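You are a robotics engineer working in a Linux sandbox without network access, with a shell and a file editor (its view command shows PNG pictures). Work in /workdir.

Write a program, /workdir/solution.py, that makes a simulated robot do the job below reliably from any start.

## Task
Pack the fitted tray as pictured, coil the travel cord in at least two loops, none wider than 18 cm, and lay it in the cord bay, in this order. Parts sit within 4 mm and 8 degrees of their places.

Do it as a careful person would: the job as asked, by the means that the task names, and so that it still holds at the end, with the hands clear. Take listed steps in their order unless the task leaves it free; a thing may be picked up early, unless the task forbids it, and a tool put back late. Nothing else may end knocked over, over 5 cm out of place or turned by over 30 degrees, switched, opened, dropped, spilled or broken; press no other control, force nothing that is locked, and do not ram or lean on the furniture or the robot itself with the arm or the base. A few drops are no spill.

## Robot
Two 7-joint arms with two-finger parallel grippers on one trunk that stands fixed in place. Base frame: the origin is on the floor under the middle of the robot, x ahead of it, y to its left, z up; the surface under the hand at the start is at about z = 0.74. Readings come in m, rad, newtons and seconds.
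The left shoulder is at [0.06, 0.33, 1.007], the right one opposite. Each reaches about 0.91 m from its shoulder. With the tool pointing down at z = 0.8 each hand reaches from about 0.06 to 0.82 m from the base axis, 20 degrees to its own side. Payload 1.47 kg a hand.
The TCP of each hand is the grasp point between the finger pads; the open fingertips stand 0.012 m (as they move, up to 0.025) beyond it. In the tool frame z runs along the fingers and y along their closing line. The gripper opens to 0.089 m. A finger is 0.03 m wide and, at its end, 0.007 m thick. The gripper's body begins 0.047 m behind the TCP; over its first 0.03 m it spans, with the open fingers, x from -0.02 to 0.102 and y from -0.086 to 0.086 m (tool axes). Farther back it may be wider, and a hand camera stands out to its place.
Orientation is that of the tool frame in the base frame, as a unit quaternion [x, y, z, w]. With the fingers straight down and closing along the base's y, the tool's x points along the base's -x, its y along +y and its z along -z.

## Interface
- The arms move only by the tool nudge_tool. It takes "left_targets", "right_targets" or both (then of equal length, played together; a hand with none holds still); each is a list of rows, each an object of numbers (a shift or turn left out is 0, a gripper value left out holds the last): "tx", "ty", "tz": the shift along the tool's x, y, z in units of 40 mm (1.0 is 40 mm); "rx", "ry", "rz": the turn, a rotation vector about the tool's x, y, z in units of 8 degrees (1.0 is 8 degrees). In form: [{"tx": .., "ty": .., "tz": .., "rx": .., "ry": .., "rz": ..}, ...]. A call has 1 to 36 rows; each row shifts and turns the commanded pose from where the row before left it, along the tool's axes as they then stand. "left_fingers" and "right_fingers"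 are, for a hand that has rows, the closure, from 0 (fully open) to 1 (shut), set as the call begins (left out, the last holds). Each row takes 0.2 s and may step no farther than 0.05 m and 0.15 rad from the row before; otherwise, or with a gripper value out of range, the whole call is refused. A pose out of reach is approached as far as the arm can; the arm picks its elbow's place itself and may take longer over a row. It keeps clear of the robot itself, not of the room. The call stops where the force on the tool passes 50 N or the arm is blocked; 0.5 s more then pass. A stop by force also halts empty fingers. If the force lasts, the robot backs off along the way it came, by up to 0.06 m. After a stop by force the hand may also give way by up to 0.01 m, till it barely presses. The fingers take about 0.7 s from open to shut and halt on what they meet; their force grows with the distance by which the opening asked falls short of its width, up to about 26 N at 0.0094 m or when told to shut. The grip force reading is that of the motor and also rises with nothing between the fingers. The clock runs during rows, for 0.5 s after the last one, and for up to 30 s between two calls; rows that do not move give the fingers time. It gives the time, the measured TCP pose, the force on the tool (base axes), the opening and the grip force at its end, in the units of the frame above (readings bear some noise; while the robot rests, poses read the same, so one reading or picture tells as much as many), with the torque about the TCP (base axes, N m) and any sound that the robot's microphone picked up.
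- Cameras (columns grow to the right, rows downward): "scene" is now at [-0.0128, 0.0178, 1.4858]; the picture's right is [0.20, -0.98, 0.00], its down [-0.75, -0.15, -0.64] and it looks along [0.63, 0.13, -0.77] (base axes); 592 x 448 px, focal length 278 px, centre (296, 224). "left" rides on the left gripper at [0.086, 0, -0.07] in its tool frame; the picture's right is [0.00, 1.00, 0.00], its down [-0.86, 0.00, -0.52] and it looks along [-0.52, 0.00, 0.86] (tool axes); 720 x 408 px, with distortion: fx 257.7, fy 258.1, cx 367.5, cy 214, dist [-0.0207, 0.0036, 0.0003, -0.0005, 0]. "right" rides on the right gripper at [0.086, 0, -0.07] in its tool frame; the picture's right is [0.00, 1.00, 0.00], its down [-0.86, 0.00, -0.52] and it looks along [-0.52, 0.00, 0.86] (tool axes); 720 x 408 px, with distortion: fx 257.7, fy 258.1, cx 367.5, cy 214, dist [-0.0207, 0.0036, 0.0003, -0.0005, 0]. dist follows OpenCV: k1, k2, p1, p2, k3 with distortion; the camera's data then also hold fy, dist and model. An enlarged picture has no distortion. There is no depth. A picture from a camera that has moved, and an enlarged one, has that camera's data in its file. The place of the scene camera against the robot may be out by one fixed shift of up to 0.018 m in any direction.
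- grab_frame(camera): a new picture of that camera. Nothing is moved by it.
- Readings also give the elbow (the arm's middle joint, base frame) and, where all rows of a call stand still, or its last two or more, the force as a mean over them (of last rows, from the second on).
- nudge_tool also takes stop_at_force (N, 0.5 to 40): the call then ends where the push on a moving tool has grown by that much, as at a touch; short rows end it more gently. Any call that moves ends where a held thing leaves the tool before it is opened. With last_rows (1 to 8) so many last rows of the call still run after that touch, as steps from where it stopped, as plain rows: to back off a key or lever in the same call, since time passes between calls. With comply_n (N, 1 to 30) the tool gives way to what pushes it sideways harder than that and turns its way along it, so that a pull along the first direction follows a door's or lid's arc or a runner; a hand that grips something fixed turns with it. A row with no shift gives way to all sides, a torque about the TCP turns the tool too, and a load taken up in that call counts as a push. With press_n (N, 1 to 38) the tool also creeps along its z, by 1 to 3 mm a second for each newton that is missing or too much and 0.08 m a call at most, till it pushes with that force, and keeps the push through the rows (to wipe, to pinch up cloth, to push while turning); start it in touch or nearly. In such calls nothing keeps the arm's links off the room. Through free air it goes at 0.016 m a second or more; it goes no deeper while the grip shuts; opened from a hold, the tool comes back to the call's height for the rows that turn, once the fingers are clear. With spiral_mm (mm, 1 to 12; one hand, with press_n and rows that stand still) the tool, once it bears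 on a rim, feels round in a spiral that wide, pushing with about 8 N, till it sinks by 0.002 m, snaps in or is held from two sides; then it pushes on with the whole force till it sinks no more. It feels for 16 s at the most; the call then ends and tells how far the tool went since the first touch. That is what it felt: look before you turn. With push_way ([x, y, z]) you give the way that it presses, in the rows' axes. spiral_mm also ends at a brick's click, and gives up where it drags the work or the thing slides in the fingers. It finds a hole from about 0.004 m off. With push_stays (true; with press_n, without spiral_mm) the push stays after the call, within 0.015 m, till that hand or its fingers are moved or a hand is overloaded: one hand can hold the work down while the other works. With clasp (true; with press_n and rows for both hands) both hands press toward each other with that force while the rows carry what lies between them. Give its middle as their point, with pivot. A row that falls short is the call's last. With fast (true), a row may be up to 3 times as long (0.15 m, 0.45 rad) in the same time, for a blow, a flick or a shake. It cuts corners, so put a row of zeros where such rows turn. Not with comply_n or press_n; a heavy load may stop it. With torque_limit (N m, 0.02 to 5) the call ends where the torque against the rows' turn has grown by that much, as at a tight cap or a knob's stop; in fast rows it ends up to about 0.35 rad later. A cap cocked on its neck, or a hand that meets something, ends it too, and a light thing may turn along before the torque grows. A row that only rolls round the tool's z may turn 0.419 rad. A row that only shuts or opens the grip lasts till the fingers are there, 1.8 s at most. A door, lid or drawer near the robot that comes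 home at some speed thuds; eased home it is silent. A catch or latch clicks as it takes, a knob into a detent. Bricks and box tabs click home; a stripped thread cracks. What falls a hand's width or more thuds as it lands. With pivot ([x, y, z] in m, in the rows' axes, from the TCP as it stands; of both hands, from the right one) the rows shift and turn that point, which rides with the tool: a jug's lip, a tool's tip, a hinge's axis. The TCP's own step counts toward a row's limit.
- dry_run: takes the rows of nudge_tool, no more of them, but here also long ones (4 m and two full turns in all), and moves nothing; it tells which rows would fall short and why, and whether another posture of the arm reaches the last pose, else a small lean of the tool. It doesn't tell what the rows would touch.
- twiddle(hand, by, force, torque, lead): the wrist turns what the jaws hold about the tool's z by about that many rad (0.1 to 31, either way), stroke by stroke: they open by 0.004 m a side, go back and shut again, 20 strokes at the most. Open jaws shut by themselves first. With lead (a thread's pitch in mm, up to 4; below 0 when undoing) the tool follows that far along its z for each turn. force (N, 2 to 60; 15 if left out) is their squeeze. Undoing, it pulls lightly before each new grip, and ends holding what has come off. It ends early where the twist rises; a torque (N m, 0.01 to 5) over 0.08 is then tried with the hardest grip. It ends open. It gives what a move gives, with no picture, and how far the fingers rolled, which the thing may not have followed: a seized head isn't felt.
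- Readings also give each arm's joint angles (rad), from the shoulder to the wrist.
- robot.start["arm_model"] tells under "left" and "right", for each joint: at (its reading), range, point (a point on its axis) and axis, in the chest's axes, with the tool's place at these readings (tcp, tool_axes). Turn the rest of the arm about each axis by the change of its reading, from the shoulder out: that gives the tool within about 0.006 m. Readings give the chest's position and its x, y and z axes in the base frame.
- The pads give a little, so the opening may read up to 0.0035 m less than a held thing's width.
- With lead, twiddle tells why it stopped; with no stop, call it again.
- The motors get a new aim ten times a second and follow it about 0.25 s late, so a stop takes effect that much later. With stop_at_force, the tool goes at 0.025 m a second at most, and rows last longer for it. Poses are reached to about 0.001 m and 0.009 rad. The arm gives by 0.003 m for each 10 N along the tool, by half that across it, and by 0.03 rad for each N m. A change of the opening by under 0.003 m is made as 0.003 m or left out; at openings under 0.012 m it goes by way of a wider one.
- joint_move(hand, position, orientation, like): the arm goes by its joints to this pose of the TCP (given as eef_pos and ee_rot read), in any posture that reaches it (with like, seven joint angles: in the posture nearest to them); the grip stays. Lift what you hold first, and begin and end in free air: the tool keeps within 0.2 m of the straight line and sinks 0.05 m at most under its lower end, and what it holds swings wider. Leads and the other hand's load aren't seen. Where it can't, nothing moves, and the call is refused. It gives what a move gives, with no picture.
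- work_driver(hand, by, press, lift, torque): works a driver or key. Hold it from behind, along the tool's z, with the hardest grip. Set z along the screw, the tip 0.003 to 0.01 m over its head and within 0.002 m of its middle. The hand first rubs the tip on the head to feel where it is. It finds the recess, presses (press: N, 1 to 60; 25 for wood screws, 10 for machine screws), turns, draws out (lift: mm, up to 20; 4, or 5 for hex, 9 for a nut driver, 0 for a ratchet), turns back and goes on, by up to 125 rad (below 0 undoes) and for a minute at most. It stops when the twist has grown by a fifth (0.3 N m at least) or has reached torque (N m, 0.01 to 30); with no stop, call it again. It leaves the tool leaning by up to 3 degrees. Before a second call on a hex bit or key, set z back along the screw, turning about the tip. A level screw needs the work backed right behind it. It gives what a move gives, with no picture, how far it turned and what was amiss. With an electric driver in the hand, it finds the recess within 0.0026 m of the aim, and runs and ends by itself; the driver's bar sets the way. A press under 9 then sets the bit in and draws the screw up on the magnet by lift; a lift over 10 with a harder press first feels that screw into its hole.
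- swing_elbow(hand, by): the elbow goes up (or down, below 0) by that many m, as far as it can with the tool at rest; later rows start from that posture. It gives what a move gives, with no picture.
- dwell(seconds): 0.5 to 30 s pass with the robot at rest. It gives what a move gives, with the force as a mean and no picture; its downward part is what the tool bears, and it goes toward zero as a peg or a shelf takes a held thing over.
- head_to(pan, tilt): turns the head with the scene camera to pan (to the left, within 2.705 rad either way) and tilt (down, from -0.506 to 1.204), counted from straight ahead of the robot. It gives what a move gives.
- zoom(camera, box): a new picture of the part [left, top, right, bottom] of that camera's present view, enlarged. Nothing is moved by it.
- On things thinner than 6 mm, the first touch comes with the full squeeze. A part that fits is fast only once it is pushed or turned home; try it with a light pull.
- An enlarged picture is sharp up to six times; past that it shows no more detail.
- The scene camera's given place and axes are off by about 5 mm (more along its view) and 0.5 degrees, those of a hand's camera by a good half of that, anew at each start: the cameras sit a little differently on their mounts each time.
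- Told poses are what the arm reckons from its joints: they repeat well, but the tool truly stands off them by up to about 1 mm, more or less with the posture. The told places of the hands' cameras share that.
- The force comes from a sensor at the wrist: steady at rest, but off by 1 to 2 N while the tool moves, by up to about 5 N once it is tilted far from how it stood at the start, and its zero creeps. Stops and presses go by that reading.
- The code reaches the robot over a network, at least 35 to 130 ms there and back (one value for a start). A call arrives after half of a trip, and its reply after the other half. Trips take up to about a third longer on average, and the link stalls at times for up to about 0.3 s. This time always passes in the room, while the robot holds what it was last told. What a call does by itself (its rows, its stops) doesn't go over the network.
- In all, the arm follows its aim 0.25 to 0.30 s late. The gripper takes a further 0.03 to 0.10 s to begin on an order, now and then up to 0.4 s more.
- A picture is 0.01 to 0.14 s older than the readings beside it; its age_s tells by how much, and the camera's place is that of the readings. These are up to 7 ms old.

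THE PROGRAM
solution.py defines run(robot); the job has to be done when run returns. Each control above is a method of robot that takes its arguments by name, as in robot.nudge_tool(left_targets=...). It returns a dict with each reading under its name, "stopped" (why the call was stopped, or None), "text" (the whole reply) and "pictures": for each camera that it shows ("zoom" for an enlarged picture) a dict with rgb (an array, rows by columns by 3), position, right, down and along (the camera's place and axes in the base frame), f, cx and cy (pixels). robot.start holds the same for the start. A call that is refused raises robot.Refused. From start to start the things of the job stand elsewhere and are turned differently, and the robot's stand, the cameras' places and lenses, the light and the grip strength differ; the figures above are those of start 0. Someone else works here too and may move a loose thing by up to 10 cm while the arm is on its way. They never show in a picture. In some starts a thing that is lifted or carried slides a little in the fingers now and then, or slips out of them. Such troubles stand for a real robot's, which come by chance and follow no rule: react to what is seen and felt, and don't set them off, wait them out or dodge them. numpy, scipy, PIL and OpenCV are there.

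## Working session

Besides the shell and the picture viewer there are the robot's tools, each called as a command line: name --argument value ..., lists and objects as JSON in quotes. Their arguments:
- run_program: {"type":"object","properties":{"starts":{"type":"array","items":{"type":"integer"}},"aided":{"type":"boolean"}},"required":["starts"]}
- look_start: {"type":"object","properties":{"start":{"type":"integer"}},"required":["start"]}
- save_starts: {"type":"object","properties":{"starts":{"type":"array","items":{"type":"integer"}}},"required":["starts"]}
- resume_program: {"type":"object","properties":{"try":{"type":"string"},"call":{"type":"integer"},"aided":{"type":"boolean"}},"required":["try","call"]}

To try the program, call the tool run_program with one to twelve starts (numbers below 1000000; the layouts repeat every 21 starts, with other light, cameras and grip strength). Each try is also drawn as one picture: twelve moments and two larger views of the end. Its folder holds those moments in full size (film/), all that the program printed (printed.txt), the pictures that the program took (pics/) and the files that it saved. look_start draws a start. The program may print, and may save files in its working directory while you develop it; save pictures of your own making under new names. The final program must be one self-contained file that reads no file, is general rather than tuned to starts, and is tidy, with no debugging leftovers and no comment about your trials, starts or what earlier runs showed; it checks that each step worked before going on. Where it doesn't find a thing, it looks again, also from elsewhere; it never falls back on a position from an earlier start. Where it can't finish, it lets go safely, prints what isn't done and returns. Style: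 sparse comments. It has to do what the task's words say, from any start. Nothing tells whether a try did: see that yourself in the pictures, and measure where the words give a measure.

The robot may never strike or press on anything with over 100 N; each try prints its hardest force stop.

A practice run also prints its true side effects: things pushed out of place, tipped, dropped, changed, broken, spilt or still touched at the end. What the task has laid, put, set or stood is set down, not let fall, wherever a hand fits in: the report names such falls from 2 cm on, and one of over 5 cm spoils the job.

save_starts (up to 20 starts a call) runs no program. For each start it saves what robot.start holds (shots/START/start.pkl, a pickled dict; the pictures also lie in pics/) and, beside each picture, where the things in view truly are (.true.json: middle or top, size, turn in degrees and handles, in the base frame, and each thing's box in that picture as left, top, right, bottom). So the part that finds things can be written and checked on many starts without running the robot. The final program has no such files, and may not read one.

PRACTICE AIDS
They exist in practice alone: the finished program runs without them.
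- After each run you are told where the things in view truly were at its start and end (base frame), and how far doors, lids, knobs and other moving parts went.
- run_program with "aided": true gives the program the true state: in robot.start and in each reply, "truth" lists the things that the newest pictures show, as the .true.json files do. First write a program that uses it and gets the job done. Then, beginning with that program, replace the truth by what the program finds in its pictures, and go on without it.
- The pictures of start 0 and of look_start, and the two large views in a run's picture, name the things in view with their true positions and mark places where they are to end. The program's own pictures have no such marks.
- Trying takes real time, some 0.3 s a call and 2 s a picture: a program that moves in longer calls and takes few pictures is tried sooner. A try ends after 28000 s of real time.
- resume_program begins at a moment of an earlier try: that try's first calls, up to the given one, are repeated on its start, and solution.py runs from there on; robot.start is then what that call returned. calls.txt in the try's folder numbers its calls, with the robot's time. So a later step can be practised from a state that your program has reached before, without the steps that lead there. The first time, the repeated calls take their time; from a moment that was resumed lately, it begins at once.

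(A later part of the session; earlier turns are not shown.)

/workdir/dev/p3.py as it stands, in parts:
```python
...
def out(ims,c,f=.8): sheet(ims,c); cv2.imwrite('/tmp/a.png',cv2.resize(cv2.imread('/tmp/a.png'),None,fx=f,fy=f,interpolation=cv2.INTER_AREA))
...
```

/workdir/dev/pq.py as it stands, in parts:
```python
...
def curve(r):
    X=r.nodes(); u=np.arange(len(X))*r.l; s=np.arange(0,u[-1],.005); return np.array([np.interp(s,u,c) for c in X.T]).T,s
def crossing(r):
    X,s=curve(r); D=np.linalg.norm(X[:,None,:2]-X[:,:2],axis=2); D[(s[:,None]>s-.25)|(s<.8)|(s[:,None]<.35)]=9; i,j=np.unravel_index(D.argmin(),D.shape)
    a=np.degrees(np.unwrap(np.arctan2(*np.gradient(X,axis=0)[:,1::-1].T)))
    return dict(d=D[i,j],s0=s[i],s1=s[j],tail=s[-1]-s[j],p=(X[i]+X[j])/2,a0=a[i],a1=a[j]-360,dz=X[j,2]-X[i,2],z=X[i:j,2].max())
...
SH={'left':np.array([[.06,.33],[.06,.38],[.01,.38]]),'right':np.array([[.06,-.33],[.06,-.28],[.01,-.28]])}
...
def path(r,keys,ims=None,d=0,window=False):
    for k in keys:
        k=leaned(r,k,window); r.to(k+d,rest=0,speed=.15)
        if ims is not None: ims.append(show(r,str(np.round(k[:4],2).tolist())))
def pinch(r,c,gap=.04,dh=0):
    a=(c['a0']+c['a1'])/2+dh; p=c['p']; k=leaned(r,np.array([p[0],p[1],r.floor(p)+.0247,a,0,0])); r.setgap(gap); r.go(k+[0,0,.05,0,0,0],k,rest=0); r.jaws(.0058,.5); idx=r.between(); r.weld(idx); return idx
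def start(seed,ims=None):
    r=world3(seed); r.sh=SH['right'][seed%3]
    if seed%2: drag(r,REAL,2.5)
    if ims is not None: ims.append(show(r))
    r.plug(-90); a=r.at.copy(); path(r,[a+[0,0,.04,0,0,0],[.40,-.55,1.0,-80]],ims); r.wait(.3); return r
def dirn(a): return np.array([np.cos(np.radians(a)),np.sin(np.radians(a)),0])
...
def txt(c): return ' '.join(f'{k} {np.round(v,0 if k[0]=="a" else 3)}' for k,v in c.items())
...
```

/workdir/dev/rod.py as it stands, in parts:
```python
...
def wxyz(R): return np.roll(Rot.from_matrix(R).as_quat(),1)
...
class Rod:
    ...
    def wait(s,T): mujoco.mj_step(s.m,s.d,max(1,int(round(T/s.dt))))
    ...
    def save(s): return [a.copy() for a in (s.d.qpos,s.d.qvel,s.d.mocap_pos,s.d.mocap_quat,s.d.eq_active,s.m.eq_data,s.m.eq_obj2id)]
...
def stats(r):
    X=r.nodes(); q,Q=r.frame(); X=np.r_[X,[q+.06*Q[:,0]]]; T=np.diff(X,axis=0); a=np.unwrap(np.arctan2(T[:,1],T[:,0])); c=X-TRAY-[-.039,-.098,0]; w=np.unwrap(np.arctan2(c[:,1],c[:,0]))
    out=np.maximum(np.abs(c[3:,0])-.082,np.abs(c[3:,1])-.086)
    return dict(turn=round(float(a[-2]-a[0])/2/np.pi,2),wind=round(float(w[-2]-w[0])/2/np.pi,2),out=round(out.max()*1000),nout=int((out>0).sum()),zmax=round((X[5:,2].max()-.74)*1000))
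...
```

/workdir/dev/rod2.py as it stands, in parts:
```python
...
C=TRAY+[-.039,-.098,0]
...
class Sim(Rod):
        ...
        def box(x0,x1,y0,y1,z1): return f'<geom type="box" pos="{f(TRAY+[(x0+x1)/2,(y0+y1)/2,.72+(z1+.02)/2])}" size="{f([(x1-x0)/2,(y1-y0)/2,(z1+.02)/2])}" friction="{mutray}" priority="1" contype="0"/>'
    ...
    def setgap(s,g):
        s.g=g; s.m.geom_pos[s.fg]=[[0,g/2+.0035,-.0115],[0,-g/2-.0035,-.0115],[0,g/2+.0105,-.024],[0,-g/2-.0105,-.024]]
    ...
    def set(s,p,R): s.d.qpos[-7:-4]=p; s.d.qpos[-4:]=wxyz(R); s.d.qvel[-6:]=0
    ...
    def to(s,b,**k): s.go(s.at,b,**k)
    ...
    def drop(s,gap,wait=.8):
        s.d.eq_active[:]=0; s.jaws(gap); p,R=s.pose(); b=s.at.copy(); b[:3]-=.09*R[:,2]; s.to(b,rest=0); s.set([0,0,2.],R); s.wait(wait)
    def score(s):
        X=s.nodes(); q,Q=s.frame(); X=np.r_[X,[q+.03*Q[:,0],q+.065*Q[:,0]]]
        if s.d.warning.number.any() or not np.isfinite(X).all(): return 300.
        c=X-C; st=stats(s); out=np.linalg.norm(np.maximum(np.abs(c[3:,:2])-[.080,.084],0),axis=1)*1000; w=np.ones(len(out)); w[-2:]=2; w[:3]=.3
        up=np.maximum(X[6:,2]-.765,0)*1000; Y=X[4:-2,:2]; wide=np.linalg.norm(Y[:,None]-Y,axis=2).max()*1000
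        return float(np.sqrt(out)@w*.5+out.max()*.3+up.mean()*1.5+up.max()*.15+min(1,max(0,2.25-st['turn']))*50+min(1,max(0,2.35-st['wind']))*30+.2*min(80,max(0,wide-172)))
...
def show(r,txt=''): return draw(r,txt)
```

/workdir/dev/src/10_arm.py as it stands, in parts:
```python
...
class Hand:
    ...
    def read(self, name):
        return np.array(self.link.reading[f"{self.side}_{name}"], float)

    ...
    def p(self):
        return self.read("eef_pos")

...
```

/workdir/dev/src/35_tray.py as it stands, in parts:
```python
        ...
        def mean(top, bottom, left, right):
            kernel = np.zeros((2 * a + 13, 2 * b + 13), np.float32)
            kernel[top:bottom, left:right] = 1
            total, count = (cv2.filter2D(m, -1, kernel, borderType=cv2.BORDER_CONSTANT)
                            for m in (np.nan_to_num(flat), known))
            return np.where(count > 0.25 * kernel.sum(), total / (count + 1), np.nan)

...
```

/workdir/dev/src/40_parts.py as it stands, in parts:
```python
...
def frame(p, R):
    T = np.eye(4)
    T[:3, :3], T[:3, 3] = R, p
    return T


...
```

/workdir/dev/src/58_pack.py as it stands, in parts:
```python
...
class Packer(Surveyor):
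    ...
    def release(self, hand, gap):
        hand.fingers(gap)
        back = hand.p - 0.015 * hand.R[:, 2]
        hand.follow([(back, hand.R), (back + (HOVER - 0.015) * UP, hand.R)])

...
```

View /workdir/runs/018_start1/film.png

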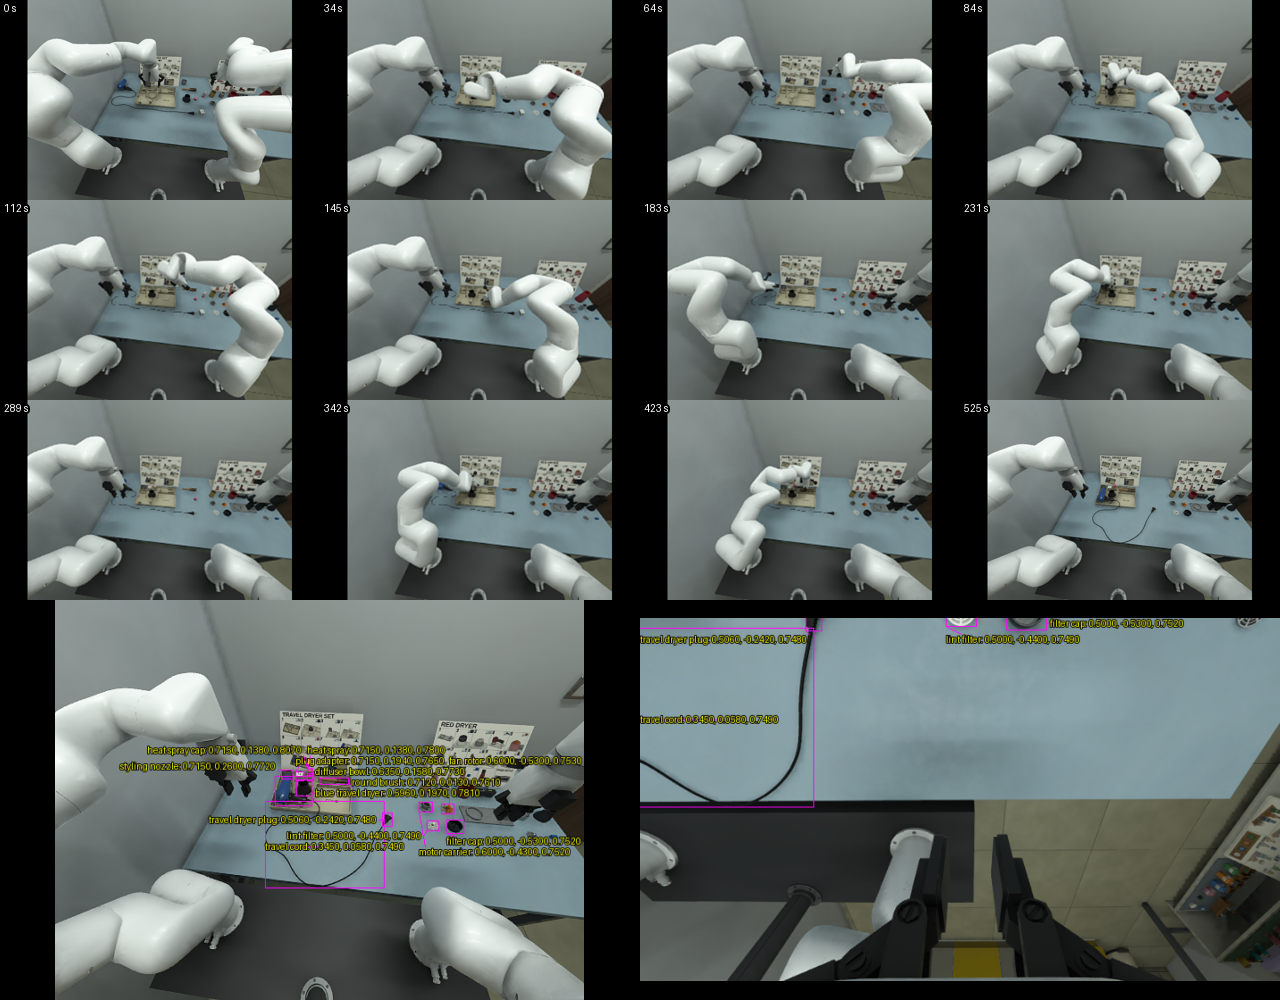

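View /workdir/start0/pics/000_scene.png

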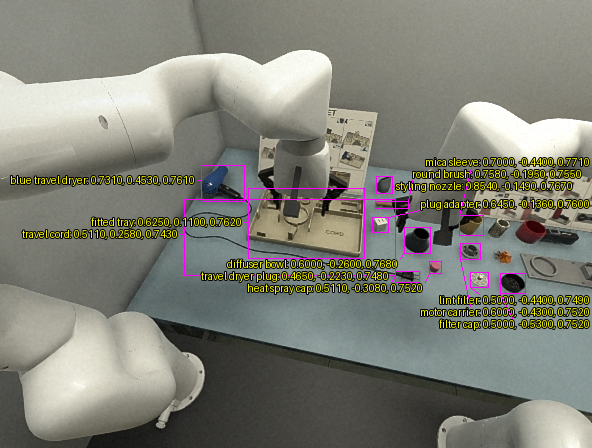

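```bash
cd /workdir && for f in wind.py wind2.py seq.py t_flip.py; do echo "== $f"; cut -c1-260 dev/$f | head -32; done; cut -c1-250 dev/cal2.py | head -20
```

```text
== wind.py
from rod2 import *
import sys
def orbit(h,r,z,c=(0,0),lead=0):
    a=np.radians(h-90-lead); return [C[0]+c[0]+r*np.cos(a),C[1]+c[1]+r*np.sin(a),z,h,0,0]
if __name__=='__main__':
    ims=[]; rad=float(sys.argv[1]); end=float(sys.argv[2]); back=float(sys.argv[3]); lead=float(sys.argv[4])
    for seed in range(3):
        r=world(seed); r.plug(-90); a=r.at.copy(); r.to(a+[0,0,.07,0,0,0])
        r.to([.62,-.2,.85,30,0,0]); r.to(orbit(90,rad,.82,lead=lead)); r.to(orbit(135,rad,.775,lead=lead))
        for h in np.arange(150,end+1,15):
            r.to(orbit(h,rad,.772,lead=lead),rest=0)
            if h%90==0 and h>=end-90*8: ims.append(show(r,str(h)))
        for h in np.arange(end,back-1,-15):
            r.to(orbit(h,rad,.772,lead=lead),rest=0)
            if h%90==0 and h<end: ims.append(show(r,str(h)))
        r.drop(.04); ims.append(show(r,'free')); print(stats(r),r.score())
        while len(ims)%6: ims.append(ims[0]*0+255)
    sheet(ims,6)
== wind2.py
from seq import *
from wind import orbit
ims=[]; rad=float(sys.argv[1]); end=float(sys.argv[2]); lead=float(sys.argv[3]); xA=np.load('dev/opt_A.npy'); print(np.round(xA,3))
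for seed in range(6):
    r=runseq('A',xA,seed); ims.append(show(r,'F1')); r.plug(-90); a=r.at.copy(); r.to(a+[0,0,.07,0,0,0])
    r.to([.62,-.2,.85,30,0,0]); r.to(orbit(90,rad+.03,.83,lead=lead)); ims.append(show(r,'90'))
    for h in np.arange(105,end+1,15):
        r.to(orbit(h,np.interp(h,[90,200,300],[rad+.03,rad+.02,rad]),np.interp(h,[90,270,360],[.83,.80,.774]),lead=lead),rest=0)
        if h in (270,360,end): ims.append(show(r,str(h)))
    r.drop(.04); ims.append(show(r,'free')); print(stats(r),r.score())
    while len(ims)%6: ims.append(ims[0]*0+255)
sheet(ims,6)
== seq.py
from rod2 import *; import sys,time,functools
from cma import cma
# action: kind, ref heading, [s, mid x,y,z,h, over x,y,h, end x,y,z,h, lean x,y]
SIG=[.025,.02,.02,.025,25,.015,.015,20,.015,.015,.005,20,8,8]
F1=('cord',-200,[.255,.59,.003,.94,15,.64,-.035,110,.66,.025,.785,58,-15,-14])
PL=('plug',-90,[0,.66,-.08,.83,125,.57,.03,235,.56,-.02,.773,250,0,0])
SEQ={'A':[F1],
 'X4':[F1,('cord',-90,[.86,.56,-.02,.95,110,.62,.05,130,.62,.06,.777,140,0,0])],
 'X1':[F1,('cord',-90,[.8,.56,-.02,.95,90,.635,.05,90,.635,.05,.777,100,0,0]),('plug',-40,[0,.6,-.08,.8,0,.61,-.03,40,.62,-.02,.777,60,0,0])],
 'X5':[F1,('plug',-90,[0,.68,-.12,.85,100,.58,.04,200,.55,.0,.778,245,0,0]),('plug',220,[0,.55,-.0,.8,290,.58,-.03,380,.61,-.01,.778,450,0,0])],
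 'X2':[PL,('plug',200,[0,.55,.02,.8,260,.56,-.02,340,.59,.0,.773,440,0,0]),('cord',-200,[.26,.59,.0,.94,15,.64,-.03,100,.66,.02,.785,58,-10,-10])],
 'X6':[F1,('cord',-90,[.68,.56,-.03,.92,0,.6,-.03,20,.62,-.04,.777,40,0,0]),('plug',60,[0,.66,.0,.85,150,.57,.04,240,.56,-.02,.777,330,0,0])]}
def act(r,kind,ref,v,g,ims=None,noise=1.):
    v=np.array(v,float); n=lambda a:g.normal()*a*noise
    idx=r.plug(ref) if kind=='plug' else r.cord(np.clip(v[0]+n(.008),.1,1.05),ref,n(4))
    d=np.array([n(.0015),n(.0015),0,0,0,0]); a=r.at.copy(); mid=np.array([*v[1:3],max(v[3],.8),v[4],0,0]); up=a+(mid-a)*[.15,.15,0,.1,0,0]; up[2]=min(a[2]+.08,max(mid[2],a[2]+.02))
    for k in (up,mid,[*v[5:7],min(.85,mid[2]),v[7],v[12],v[13]],[np.clip(v[8],C[0]-.068,C[0]+.068),np.clip(v[9],C[1]-.072,C[1]+.072),max(v[10],.771),v[11],v[12],v[13]]):
        r.to(np.array(k)+d)
        if ims is not None and k is not up: ims.append(show(r,f'{kind} {idx} {a[3]:.0f}>{k[3]:.0f}'))
    r.bad+=max(0,abs(r.at[3]-a[3])-335)*.3+max(0,np.hypot(v[12],v[13])-25)*.5+(not idx)*20
    r.drop(.04 if kind=='plug' else .016)
    if ims is not None: ims.append(show(r,'free'))
@functools.lru_cache(16)
def cached(seed): r=world(seed); return r,r.save()
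def runseq(name,x,seed,ims=None):
    r,st=cached(seed%12); mujoco.mj_resetData(r.m,r.d); r.restore(st); g=np.random.default_rng(seed); r.bad=0
    for (kind,ref,_),v in zip(SEQ[name],np.reshape(x,(-1,14))): act(r,kind,ref,v,g,ims)
    r.wait(1.); return r
def cost(name,x,gen):
    try:
        r=runseq(name,x,gen); return part(r,.08,.5,.95) if name=='A' else part(r,.6,1.3,1.1) if name=='B' else r.score()+r.bad
    except ValueError: return 300.
== t_flip.py
from lib import *
run=sys.argv[1]; d=sorted(__import__('glob').glob(f'/workdir/runs/{run}*'))[0]; P=pickle.load(open(d+'/pics.pkl','rb')); ims=[p['rgb'] for p in P if 'mount' not in p]
for tag in sys.argv[2].split(','):
    X=np.load(f'{d}/trace_{tag}.npy'); V=load(run,tag); ims+=[dots(v,X) for v in V[1::2]]
mont([cv2.resize(i,(720,int(720*i.shape[0]/i.shape[1])))[:440] for i in ims],3,size=520)
from rod2 import *
import sys
A=np.load('runs/013_start0/trace_a.npy'); B=np.load('runs/013_start0/trace_b.npy')
def res(r): 
    X=r.nodes(); u=np.linspace(0,1,len(X)); v=np.linspace(0,1,111); return np.c_[[np.interp(v,u,X[:,k]) for k in range(3)]].T
def drag(r,X,T=1.5):
    """pull the nodes onto the traced line"""
    u=np.linspace(0,1,r.N+1); G=np.c_[[np.interp(u,np.linspace(0,1,len(X)),X[:,k]) for k in range(3)]].T; X0=r.nodes(); K=int(T/r.dt)
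    for i in range(K):
        w=min(1,i/K*1.5); e=X0+(G-X0)*w-r.nodes(); e[:,2]*=0; e=e[:-1]+e[1:]; r.d.xfrc_applied[r.ids[:-1],:3]=e*.5; r.d.xfrc_applied[r.ids[-1],:3]=3*e[-1]; mujoco.mj_step(r.m,r.d)
    r.d.xfrc_applied[:]=0; r.wait(.5)
def as007(r):
    r.wait(.3); p=D0[0]+D0[1]@gD; place=D1[0]+gD; carry(r,p+[0,-.01,.1],D0[1]@GD,.1)
    for q in ([.5,.38,.88],[.38,.3,.86],[.38,.05,.86],place+[0,-.03,.07],place+[0,0,.05]): carry(r,q,GD)
    carry(r,place,GD,.05); r.wait(.5)
def play(ims=None,**kw):
    r=Sim(packed=False,**kw); seated(r); drag(r,A,4); out=[res(r)]
    k=np.array([*r.point(.31*r.l*r.N/1.1)[0][:2],.7655,-180,0,0]); r.setgap(.04); r.go(k+[0,0,.05,0,0,0],k); r.jaws(.0053); r.weld(r.between())
    mid=np.array([.591,.003,.934,14,0,0]); up=k+(mid-k)*[.15,.15,0,.1,0,0]; up[2]+=.08
    for k in (up,mid,[.64,-.04,.85,120,-16,-15],[.654,.03,.788,55,-16,-15]):
```

```bash
cd /workdir && cat > dev/w3.py <<'E'
from pq import *
from p3 import out
def orbit(h,r,z,c=(0,0),lead=0):
    a=np.radians(h-90-lead); return [C[0]+c[0]+r*np.cos(a),C[1]+c[1]+r*np.sin(a),z,h,0,0]
if __name__=='__main__':
    ims=[]; t=time.time()
    for seed,rad,lead,z in ((0,.045,0,.775),(1,.045,0,.775),(2,.03,20,.775),(3,.045,0,.80),(4,.02,45,.775)):
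        r=start(seed); r.to([.62,-.3,.86,0,0,0]); r.to(orbit(90,rad+.03,.83,lead=lead))
        for h in np.arange(105,811,15):
            r.to(orbit(h,rad,np.interp(h,[90,180],[.83,z]),lead=lead),rest=0)
            if h in (270,360,450,540,630,720,810): ims.append(show(r,str(h)))
        r.drop(.04); ims.append(show(r,'free')); print(stats(r),r.score(),time.time()-t)
    out(ims,8)
E
python3 dev/w3.py
```

```text
{'turn': -0.01, 'wind': 0.18, 'out': 108, 'nout': 21, 'zmax': 128} 265.75051982180776 1.9788074493408203
{'turn': 1.94, 'wind': 1.16, 'out': 72, 'nout': 17, 'zmax': 50} 141.12779922347218 4.598846197128296
{'turn': 2.03, 'wind': 2.25, 'out': 83, 'nout': 12, 'zmax': 82} 116.8279535860577 6.656356573104858
{'turn': -1.12, 'wind': -0.4, 'out': 224, 'nout': 36, 'zmax': 52} 335.13872743519687 8.9362473487854
{'turn': 0.09, 'wind': 1.27, 'out': 80, 'nout': 19, 'zmax': 141} 228.98056007305235 10.879337787628174
```

View /tmp/a.png

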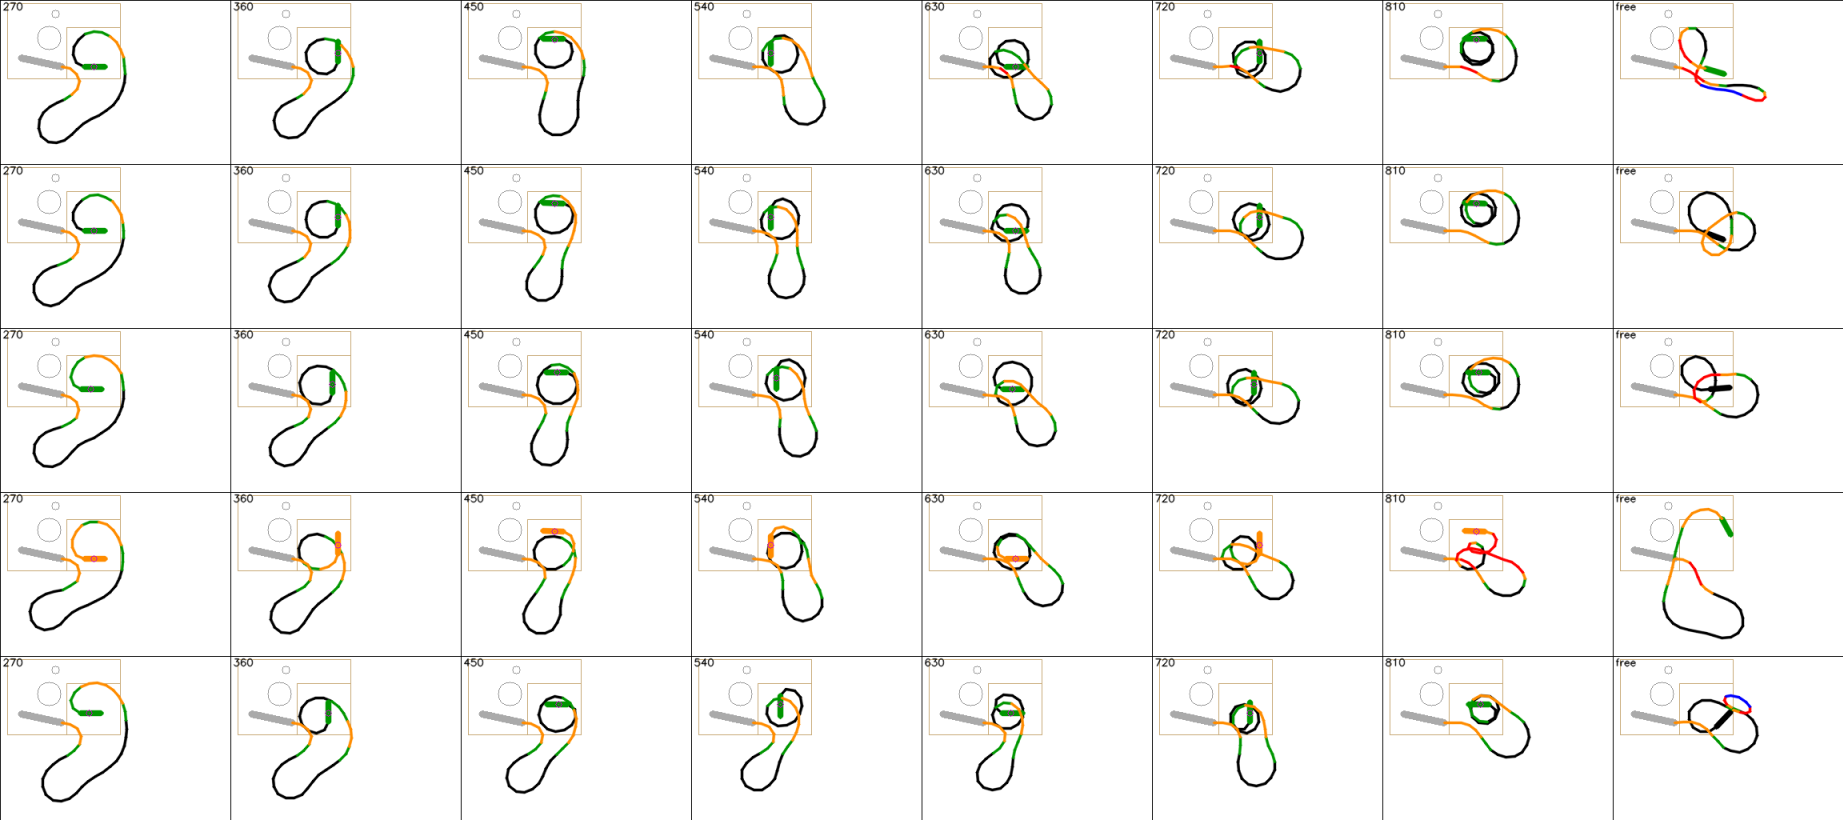

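```bash
cd /workdir
cat > dev/h1.py <<'E'
from pq import *
from p3 import out
def pin(r):
    q,Q=r.frame(); r.d.eq_active[:]=0; r.m.eq_obj1id[3]=0; r.m.eq_obj2id[3]=r.ids[-1]; r.m.eq_data[3,:3]=0; r.m.eq_data[3,3:6]=q; r.m.eq_data[3,6:10]=wxyz(Q); r.d.eq_active[3]=1
def form(seed,s0=.63,tail=.04,delta=30,ims=None):
    r=start(seed); r.sh=SH['right'][seed%3]
    path(r,[[.55,-.42,.82,-20],[.70,-.31,.80,50],[.68,-.17,.81,130],[.56,-.11,.82,200],[.47,-.14,.80,260]],ims)
    for k in range(4):
        X,s=curve(r); i=int(s0/.005); t=X[i+4]-X[i-4]; a0=np.degrees(np.arctan2(t[1],t[0])); a1=a0+360-delta; p=X[i]+(tail+.03)*dirn(a1)
        path(r,[[p[0],p[1],.785 if k<3 else .7665,a1]],ims if k in(0,3) else None); r.wait(.1)
    return r
@functools.lru_cache(None)
def state(seed,s0=.63,tail=.04):
    g=np.random.default_rng(seed+99)
    for k in range(4):
        r=form(seed+1000*k,s0+g.normal()*.006,tail+g.normal()*.004); c=crossing(r); pin(r); r.sh=SH['left'][seed%3]; r.set([0,0,2.],np.eye(3)); idx=pinch(r,c,gap=.03); r.d.eq_active[3]=0
        if len(idx)==2: break
    r.bad=0; r.wait(.2); c['k']=k
    return r,[a.copy() for a in (r.d.qpos,r.d.qvel,r.d.eq_active,r.m.eq_data,r.m.eq_obj2id)],r.at.copy(),r.g,c
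def restore(*key):
    r,A,at,g,c=state(*key); r.d.warning.number[:]=0
    for a,b in zip((r.d.qpos,r.d.qvel,r.d.eq_active,r.m.eq_data,r.m.eq_obj2id),A): a[:]=b
    r.d.qacc_warmstart[:]=0; r.at=at.copy(); r.setgap(g); r.bad=0; mujoco.mj_forward(r.m,r.d); return r
if __name__=='__main__':
    ims=[]
    for seed in range(4):
        I=[]; r=form(seed,ims=I); print(txt(crossing(r))); ims+=I
    out(ims,7)
E
time python3 dev/h1.py
```

```text
d 0.002 s0 0.645 s1 1.07 tail 0.025 p [ 0.375 -0.104  0.747] a0 -61.0 a1 -118.0 dz 0.008 z 0.772
d 0.002 s0 0.64 s1 1.075 tail 0.03 p [ 0.374 -0.09   0.746] a0 -59.0 a1 -125.0 dz 0.008 z 0.773
d 0.001 s0 0.64 s1 1.07 tail 0.03 p [ 0.378 -0.091  0.746] a0 -62.0 a1 -124.0 dz 0.008 z 0.774
d 0.003 s0 0.64 s1 1.09 tail 0.03 p [ 0.374 -0.082  0.746] a0 -65.0 a1 -125.0 dz 0.008 z 0.774
real	0m6.584s
user	0m6.512s
sys	0m0.040s
```

View /tmp/a.png

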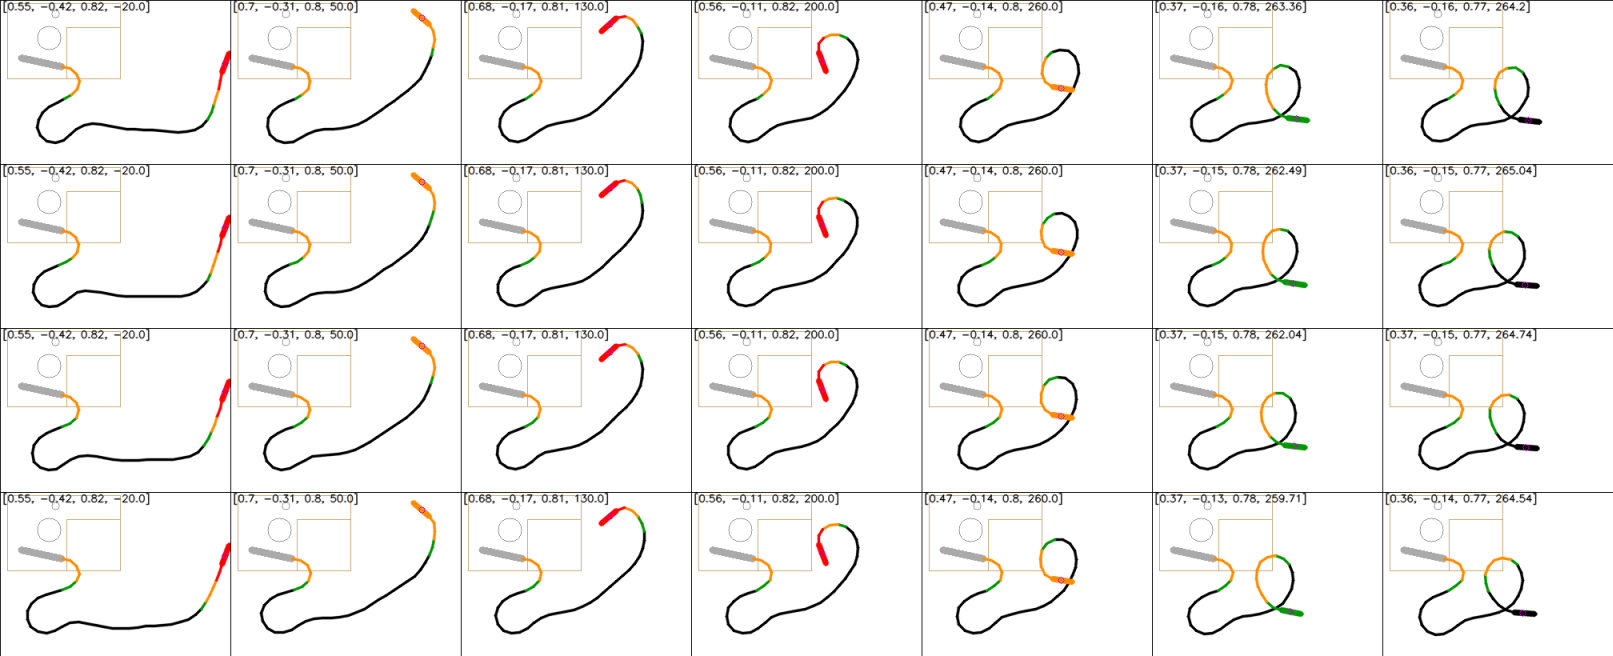

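```bash
cd /workdir && cat > dev/h2.py <<'E'
from h1 import *
def orb(h,r,z,c=(0,0),lead=0,l=(0,0)):
    a=np.radians(h-90-lead); return [C[0]+c[0]+r*np.cos(a),C[1]+c[1]+r*np.sin(a),z,h,*l]
if __name__=='__main__':
    ims=[]
    for seed,end,lead,rad in ((0,340,20,.06),(1,340,20,.06),(2,380,20,.06),(3,380,20,.06),(4,400,30,.055),(5,400,30,.055)):
        r=restore(seed); I=[]
        path(r,[r.at+[0,0,.04,0,0,0],[.44,-.17,.85,-50],[.58,-.16,.86,10]]); I.append(show(r))
        path(r,[[.66,-.05,.87,80],[.65,.05,.87,140]]); I.append(show(r))
        path(r,[orb(200,.09,.85,lead=lead)],I); path(r,[orb(235,.08,.835,lead=lead)]); path(r,[orb(270,.07,.82,lead=lead)],I)
        path(r,[orb((270+end)/2,rad,.80,lead=lead)],I); path(r,[orb(end,rad,.785,lead=lead)]); path(r,[orb(end,rad,.775,lead=lead)],I); r.drop(.02,.8); I.append(show(r,'%.0f'%r.score())); ims+=I; print(txt(state(seed)[4]),stats(r))
    out(ims,7,.9)
E
time python3 dev/h2.py
```

```text
d 0.002 s0 0.64 s1 1.07 tail 0.025 p [ 0.374 -0.101  0.746] a0 -64.0 a1 -118.0 dz 0.008 z 0.773 k 0 {'turn': 2.18, 'wind': 2.38, 'out': 37, 'nout': 9, 'zmax': 44}
d 0.002 s0 0.63 s1 1.075 tail 0.03 p [ 0.369 -0.081  0.746] a0 -66.0 a1 -128.0 dz 0.008 z 0.774 k 0 {'turn': 2.07, 'wind': 2.26, 'out': 41, 'nout': 10, 'zmax': 40}
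d 0.002 s0 0.63 s1 1.075 tail 0.025 p [ 0.374 -0.082  0.746] a0 -60.0 a1 -113.0 dz 0.008 z 0.774 k 0 {'turn': 2.23, 'wind': 1.49, 'out': 33, 'nout': 8, 'zmax': 31}
d 0.002 s0 0.645 s1 1.085 tail 0.035 p [ 0.375 -0.087  0.747] a0 -60.0 a1 -124.0 dz 0.008 z 0.774 k 0 {'turn': 1.97, 'wind': 1.34, 'out': 70, 'nout': 15, 'zmax': 84}
d 0.0 s0 0.645 s1 1.08 tail 0.025 p [ 0.359 -0.114  0.745] a0 -68.0 a1 -117.0 dz 0.005 z 0.748 k 0 {'turn': 0.02, 'wind': 1.36, 'out': 151, 'nout': 19, 'zmax': 61}
d 0.002 s0 0.645 s1 1.085 tail 0.025 p [ 0.345 -0.102  0.745] a0 -69.0 a1 -125.0 dz 0.005 z 0.747 k 0 {'turn': 2.26, 'wind': 2.48, 'out': 27, 'nout': 8, 'zmax': 34}
real	0m13.670s
user	0m13.611s
sys	0m0.064s
```

View /tmp/a.png

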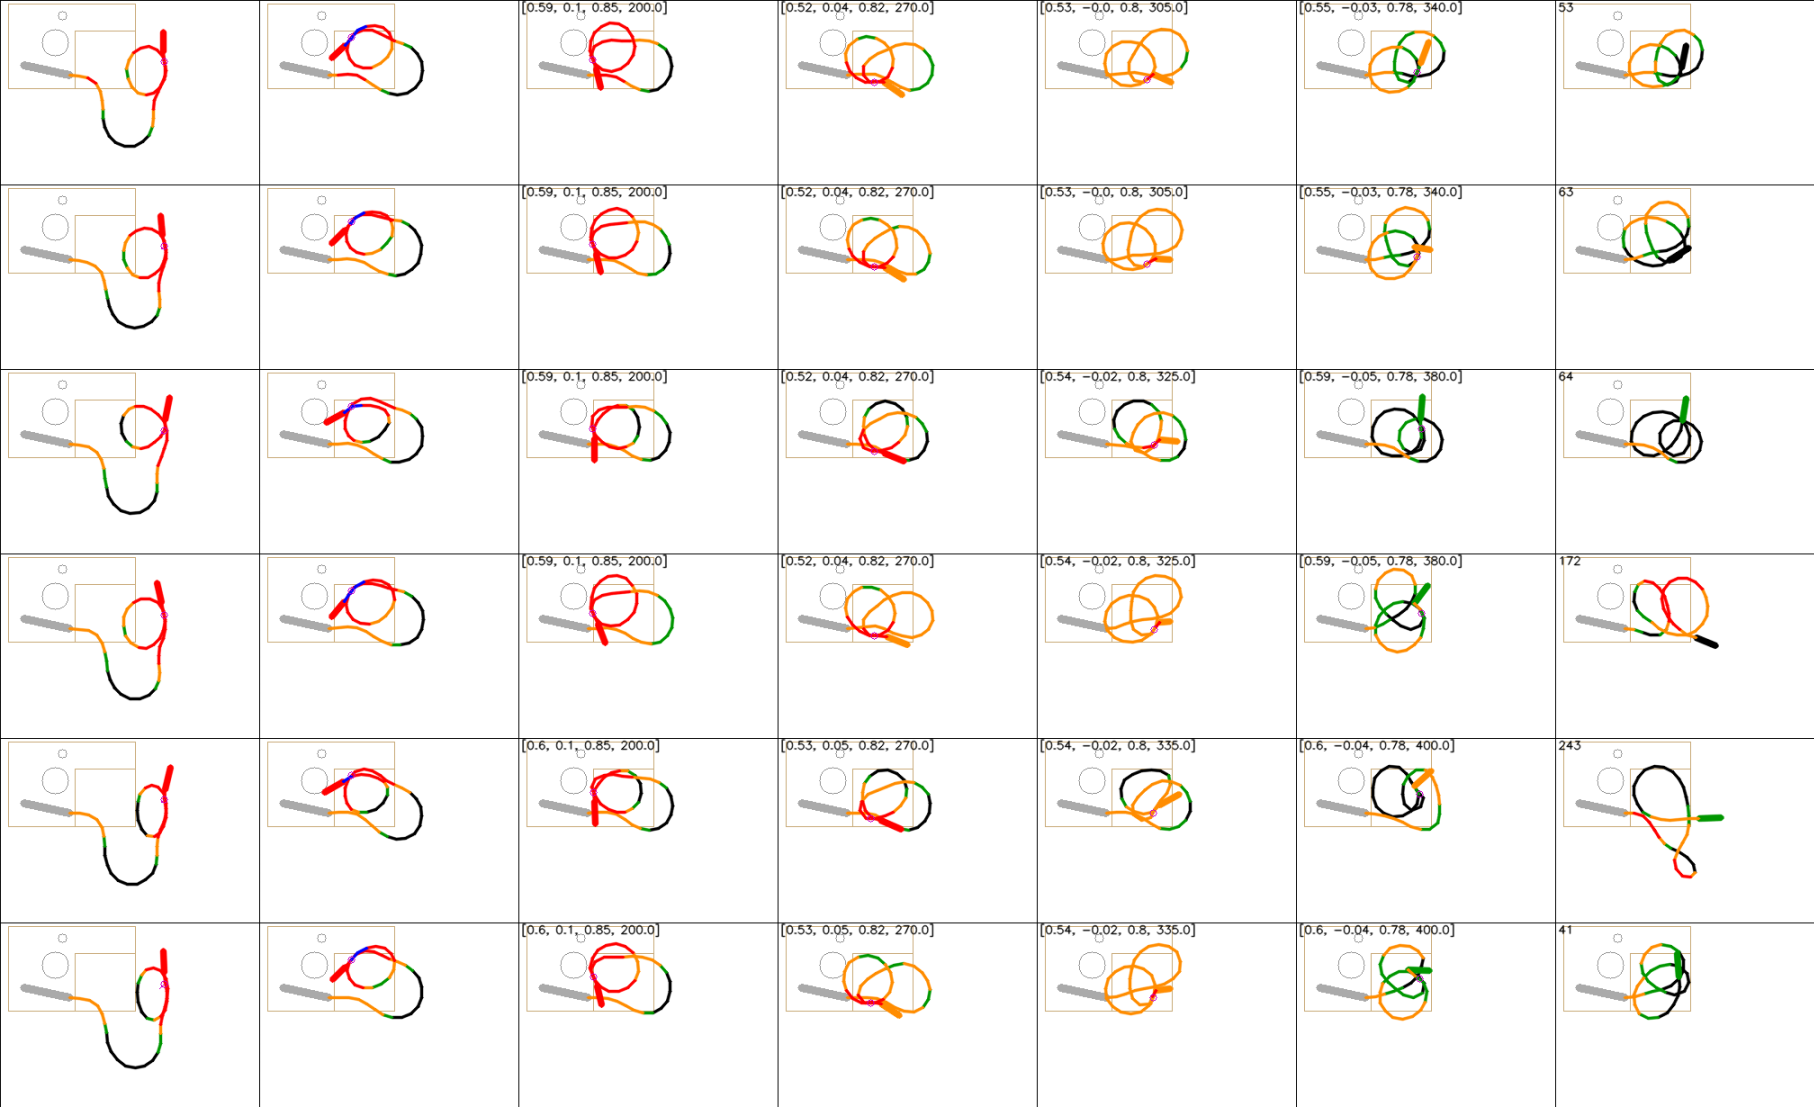

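```bash
cd /workdir && cat > dev/h3.py <<'E'
from h1 import *
import h1
@functools.lru_cache(None)
def mid(seed,s0,tail):
    r=h1.restore(seed,s0,tail); path(r,[r.at+[0,0,.04,0,0,0],[.44,-.17,.85,-50],[.58,-.14,.87,15]]); r.wait(.2)
    return r,[a.copy() for a in (r.d.qpos,r.d.qvel,r.d.eq_active,r.m.eq_data,r.m.eq_obj2id)],r.at.copy(),r.g
def restore(*key):
    r,A,at,g=mid(*key); r.d.warning.number[:]=0
    for a,b in zip((r.d.qpos,r.d.qvel,r.d.eq_active,r.m.eq_data,r.m.eq_obj2id),A): a[:]=b
    r.d.qacc_warmstart[:]=0; r.at=at.copy(); r.setgap(g); r.bad=0; mujoco.mj_forward(r.m,r.d); return r
X0=[.66,.03,.90,110, .60,.16,.90,190, .52,.12,.86,260, .53,.04,.81,305, .545,.0,.777,330, 0,0, 0,0, 0,0]
SIG=[.035,.035,.035,22]*3+[.02,.025,.015,18]+[.012,.018,.004,14]+[10]*4+[7]*2
def keys(x):
    x=np.array(x); K=np.zeros((5,6)); K[:,:4]=x[:20].reshape(5,4); K[[1,2,4],4:]=x[20:26].reshape(3,2); K[0,4:]=K[1,4:]/2; K[3,4:]=(K[2,4:]+K[4,4:])/2; return K
def play(x,seed,ims=None,s0=.63,tail=.04,top=342):
    r=restore(seed,s0,tail); K=keys(x)
    r.bad+=500*np.maximum(0,.845-K[:2,2]).sum()+500*max(0,.83-K[2,2])+800*max(0,.80-K[3,2])+2000*max(0,.774-K[4,2])+300*max(0,K[4,2]-.783)+1000*np.maximum(0,np.abs(K[4,:2]-C[:2])-[.056,.060]).sum()+max(0,np.hypot(*K[4,4:])-14)+np.maximum(0,K[:,3]-top).sum()
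    K[4,2]=max(K[4,2],.773)
    path(r,K,ims); r.held=r.score(); r.drop(.02,.6)
    if ims is not None: ims.append(show(r,'%.0f %.0f'%(r.held,r.score())))
    return r
def cost(x,gen):
    out=[]
    for k in range(2):
        r=play(x,(2*gen+k)%14); out.append(.5*min(r.held,150)+.5*min(r.score(),130)+r.bad)
    return np.mean(out)
if __name__=='__main__':
    x,b=cma(cost,X0,SIG,400,lam=24,T=float(sys.argv[1])); np.save('dev/h3.npy',x)
E
nohup python3 dev/h3.py 1500 > /tmp/h3.log 2>&1 &
sleep 100; cut -c1-200 /tmp/h3.log; python3 - <<'E'
import json,glob
print(open('/workdir/runs/018_start1/calls.txt').read()[-700:])
E
```

```text
0 38.08 87.37 s 0.94 [0.659, 0.015, 0.879, 109.975, 0.588, 0.167, 0.899, 185.397, 0.515, 0.112, 0.876, 254.471, 0.533, 0.054, 0.821, 312.171, 0.548, -0.023, 0.776, 331.104, -0.937, -1.258, 2.573, -1.9
1 30.58 79.52 s 0.92 [0.655, 0.006, 0.881, 96.261, 0.591, 0.138, 0.862, 187.17, 0.533, 0.112, 0.871, 258.195, 0.521, 0.053, 0.819, 315.901, 0.546, -0.031, 0.777, 331.211, -3.794, -5.051, 1.361, -4.651
2 45.39 68.74 s 0.93 [0.651, 0.011, 0.891, 89.62, 0.604, 0.14, 0.86, 184.014, 0.524, 0.12, 0.883, 244.149, 0.509, 0.063, 0.812, 308.32, 0.545, -0.038, 0.78, 324.609, -11.745, -1.537, 3.454, -2.864, 3.
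3 29.37 58.36 s 0.92 [0.665, 0.022, 0.903, 102.872, 0.578, 0.166, 0.87, 181.121, 0.518, 0.117, 0.885, 248.339, 0.506, 0.056, 0.813, 316.387, 0.546, -0.043, 0.78, 319.654, -13.051, -1.89, 9.012, -4.637
4 35.23 58.33 s 0.91 [0.659, 0.027, 0.906, 95.987, 0.568, 0.175, 0.894, 173.273, 0.527, 0.117, 0.885, 260.421, 0.501, 0.063, 0.813, 318.054, 0.55, -0.045, 0.779, 320.426, -16.186, 0.296, 11.046, 0.133
e_tool
275 466.1 s zoom
276 472.9 s nudge_tool
277 473.0 s zoom
278 474.8 s nudge_tool
279 477.1 s nudge_tool
280 478.1 s nudge_tool
281 479.3 s nudge_tool
282 480.7 s nudge_tool
283 483.5 s joint_move
284 484.5 s nudge_tool
285 484.6 s zoom
286 485.7 s nudge_tool
287 488.9 s joint_move
288 489.9 s nudge_tool
289 490.0 s zoom
290 493.3 s joint_move
291 495.8 s joint_move
292 495.9 s zoom
293 500.6 s joint_move
294 500.7 s zoom
295 502.3 s joint_move
296 502.4 s zoom
297 506.3 s joint_move
298 509.8 s joint_move
299 509.9 s zoom
300 515.8 s joint_move
301 515.8 s zoom
302 519.1 s joint_move
303 521.1 s joint_move
304 521.2 s zoom
305 522.6 s joint_move
306 522.7 s zoom
307 525.1 s joint_move
```

```bash
cd /workdir && cat > dev/h4.py <<'E'
from h1 import *
def form(seed,s0=.63,tail=.04,delta=30,ims=None):
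    r=start(seed); r.sh=SH['right'][seed%3]
    path(r,[[.45,-.50,.90,-60],[.62,-.36,.80,10],[.72,-.25,.80,60],[.68,-.12,.82,130],[.56,-.07,.83,200],[.48,-.11,.81,270]],ims)
    for k in range(4):
        X,s=curve(r); i=int(s0/.005); t=X[i+4]-X[i-4]; a0=np.degrees(np.arctan2(t[1],t[0])); a1=a0+360-delta; p=X[i]+(tail+.03)*dirn(a1)
        path(r,[[p[0],p[1],.785 if k<3 else .7665,a1]],ims if k in(3,) else None); r.wait(.1)
    return r
ims=[]
for seed in range(6):
    I=[]; r=form(seed,ims=I,delta=[30,10][seed%2],tail=[.04,.04,.06,.06,.08,.08][seed]); print(txt(crossing(r))); r.drop(.04,1); I.append(show(r)); print('  ',txt(crossing(r))); ims+=I[1:]
out(ims,7)
E
time python3 dev/h4.py; tail -3 /tmp/h3.log
```

```text
d 0.002 s0 0.645 s1 1.07 tail 0.025 p [ 0.378 -0.089  0.746] a0 -58.0 a1 -116.0 dz 0.008 z 0.774
   d 0.002 s0 0.655 s1 1.08 tail 0.015 p [ 0.386 -0.099  0.745] a0 -45.0 a1 -112.0 dz 0.006 z 0.775
d 0.001 s0 0.65 s1 1.085 tail 0.02 p [ 0.383 -0.079  0.746] a0 -52.0 a1 -84.0 dz 0.007 z 0.776
   d 0.002 s0 0.67 s1 1.1 tail 0.005 p [ 0.402 -0.09   0.746] a0 -32.0 a1 -97.0 dz 0.005 z 0.779
d 0.002 s0 0.65 s1 1.06 tail 0.04 p [ 0.382 -0.086  0.747] a0 -55.0 a1 -123.0 dz 0.008 z 0.774
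   d 0.003 s0 0.66 s1 1.065 tail 0.035 p [ 0.39  -0.093  0.746] a0 -46.0 a1 -125.0 dz 0.007 z 0.775
d 0.002 s0 0.66 s1 1.09 tail 0.03 p [ 0.389 -0.08   0.746] a0 -51.0 a1 -110.0 dz 0.008 z 0.775
   d 0.001 s0 0.675 s1 1.11 tail 0.01 p [ 0.406 -0.093  0.746] a0 -37.0 a1 -103.0 dz 0.006 z 0.779
d 0.003 s0 0.66 s1 1.05 tail 0.055 p [ 0.377 -0.12   0.748] a0 -51.0 a1 -131.0 dz 0.01 z 0.772
   d 0.002 s0 0.67 s1 1.055 tail 0.05 p [ 0.382 -0.126  0.746] a0 -50.0 a1 -124.0 dz 0.008 z 0.772
d 0.002 s0 0.675 s1 1.075 tail 0.035 p [ 0.382 -0.11   0.747] a0 -49.0 a1 -120.0 dz 0.009 z 0.773
   d 0.002 s0 0.695 s1 1.09 tail 0.02 p [ 0.396 -0.123  0.745] a0 -39.0 a1 -104.0 dz 0.006 z 0.773
5 22.47 66.82 s 0.9 [0.647, 0.023, 0.909, 104.165, 0.556, 0.172, 0.913, 179.529, 0.538, 0.102, 0.897, 263.104, 0.503, 0.063, 0.81, 321.998, 0.555, -0.046, 0.778, 320.678, -14.193, -0.027, 8.421, -3.409, -0.657, -6.242]
6 42.12 58.86 s 0.89 [0.62, 0.032, 0.919, 116.956, 0.55, 0.161, 0.906, 182.485, 0.531, 0.089, 0.916, 272.209, 0.497, 0.071, 0.82, 320.458, 0.551, -0.034, 0.778, 324.974, -9.708, -2.422, 8.337, -0.918, -0.515, -5.978]
7 21.96 51.39 s 0.9 [0.637, 0.024, 0.917, 115.481, 0.546, 0.153, 0.904, 161.52, 0.564, 0.101, 0.915, 280.751, 0.49, 0.078, 0.819, 326.527, 0.554, -0.033, 0.779, 326.953, -7.452, -0.082, 8.422, 0.019, 1.597, -6.66]
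real	0m18.137s
user	0m12.528s
sys	0m0.142s
```

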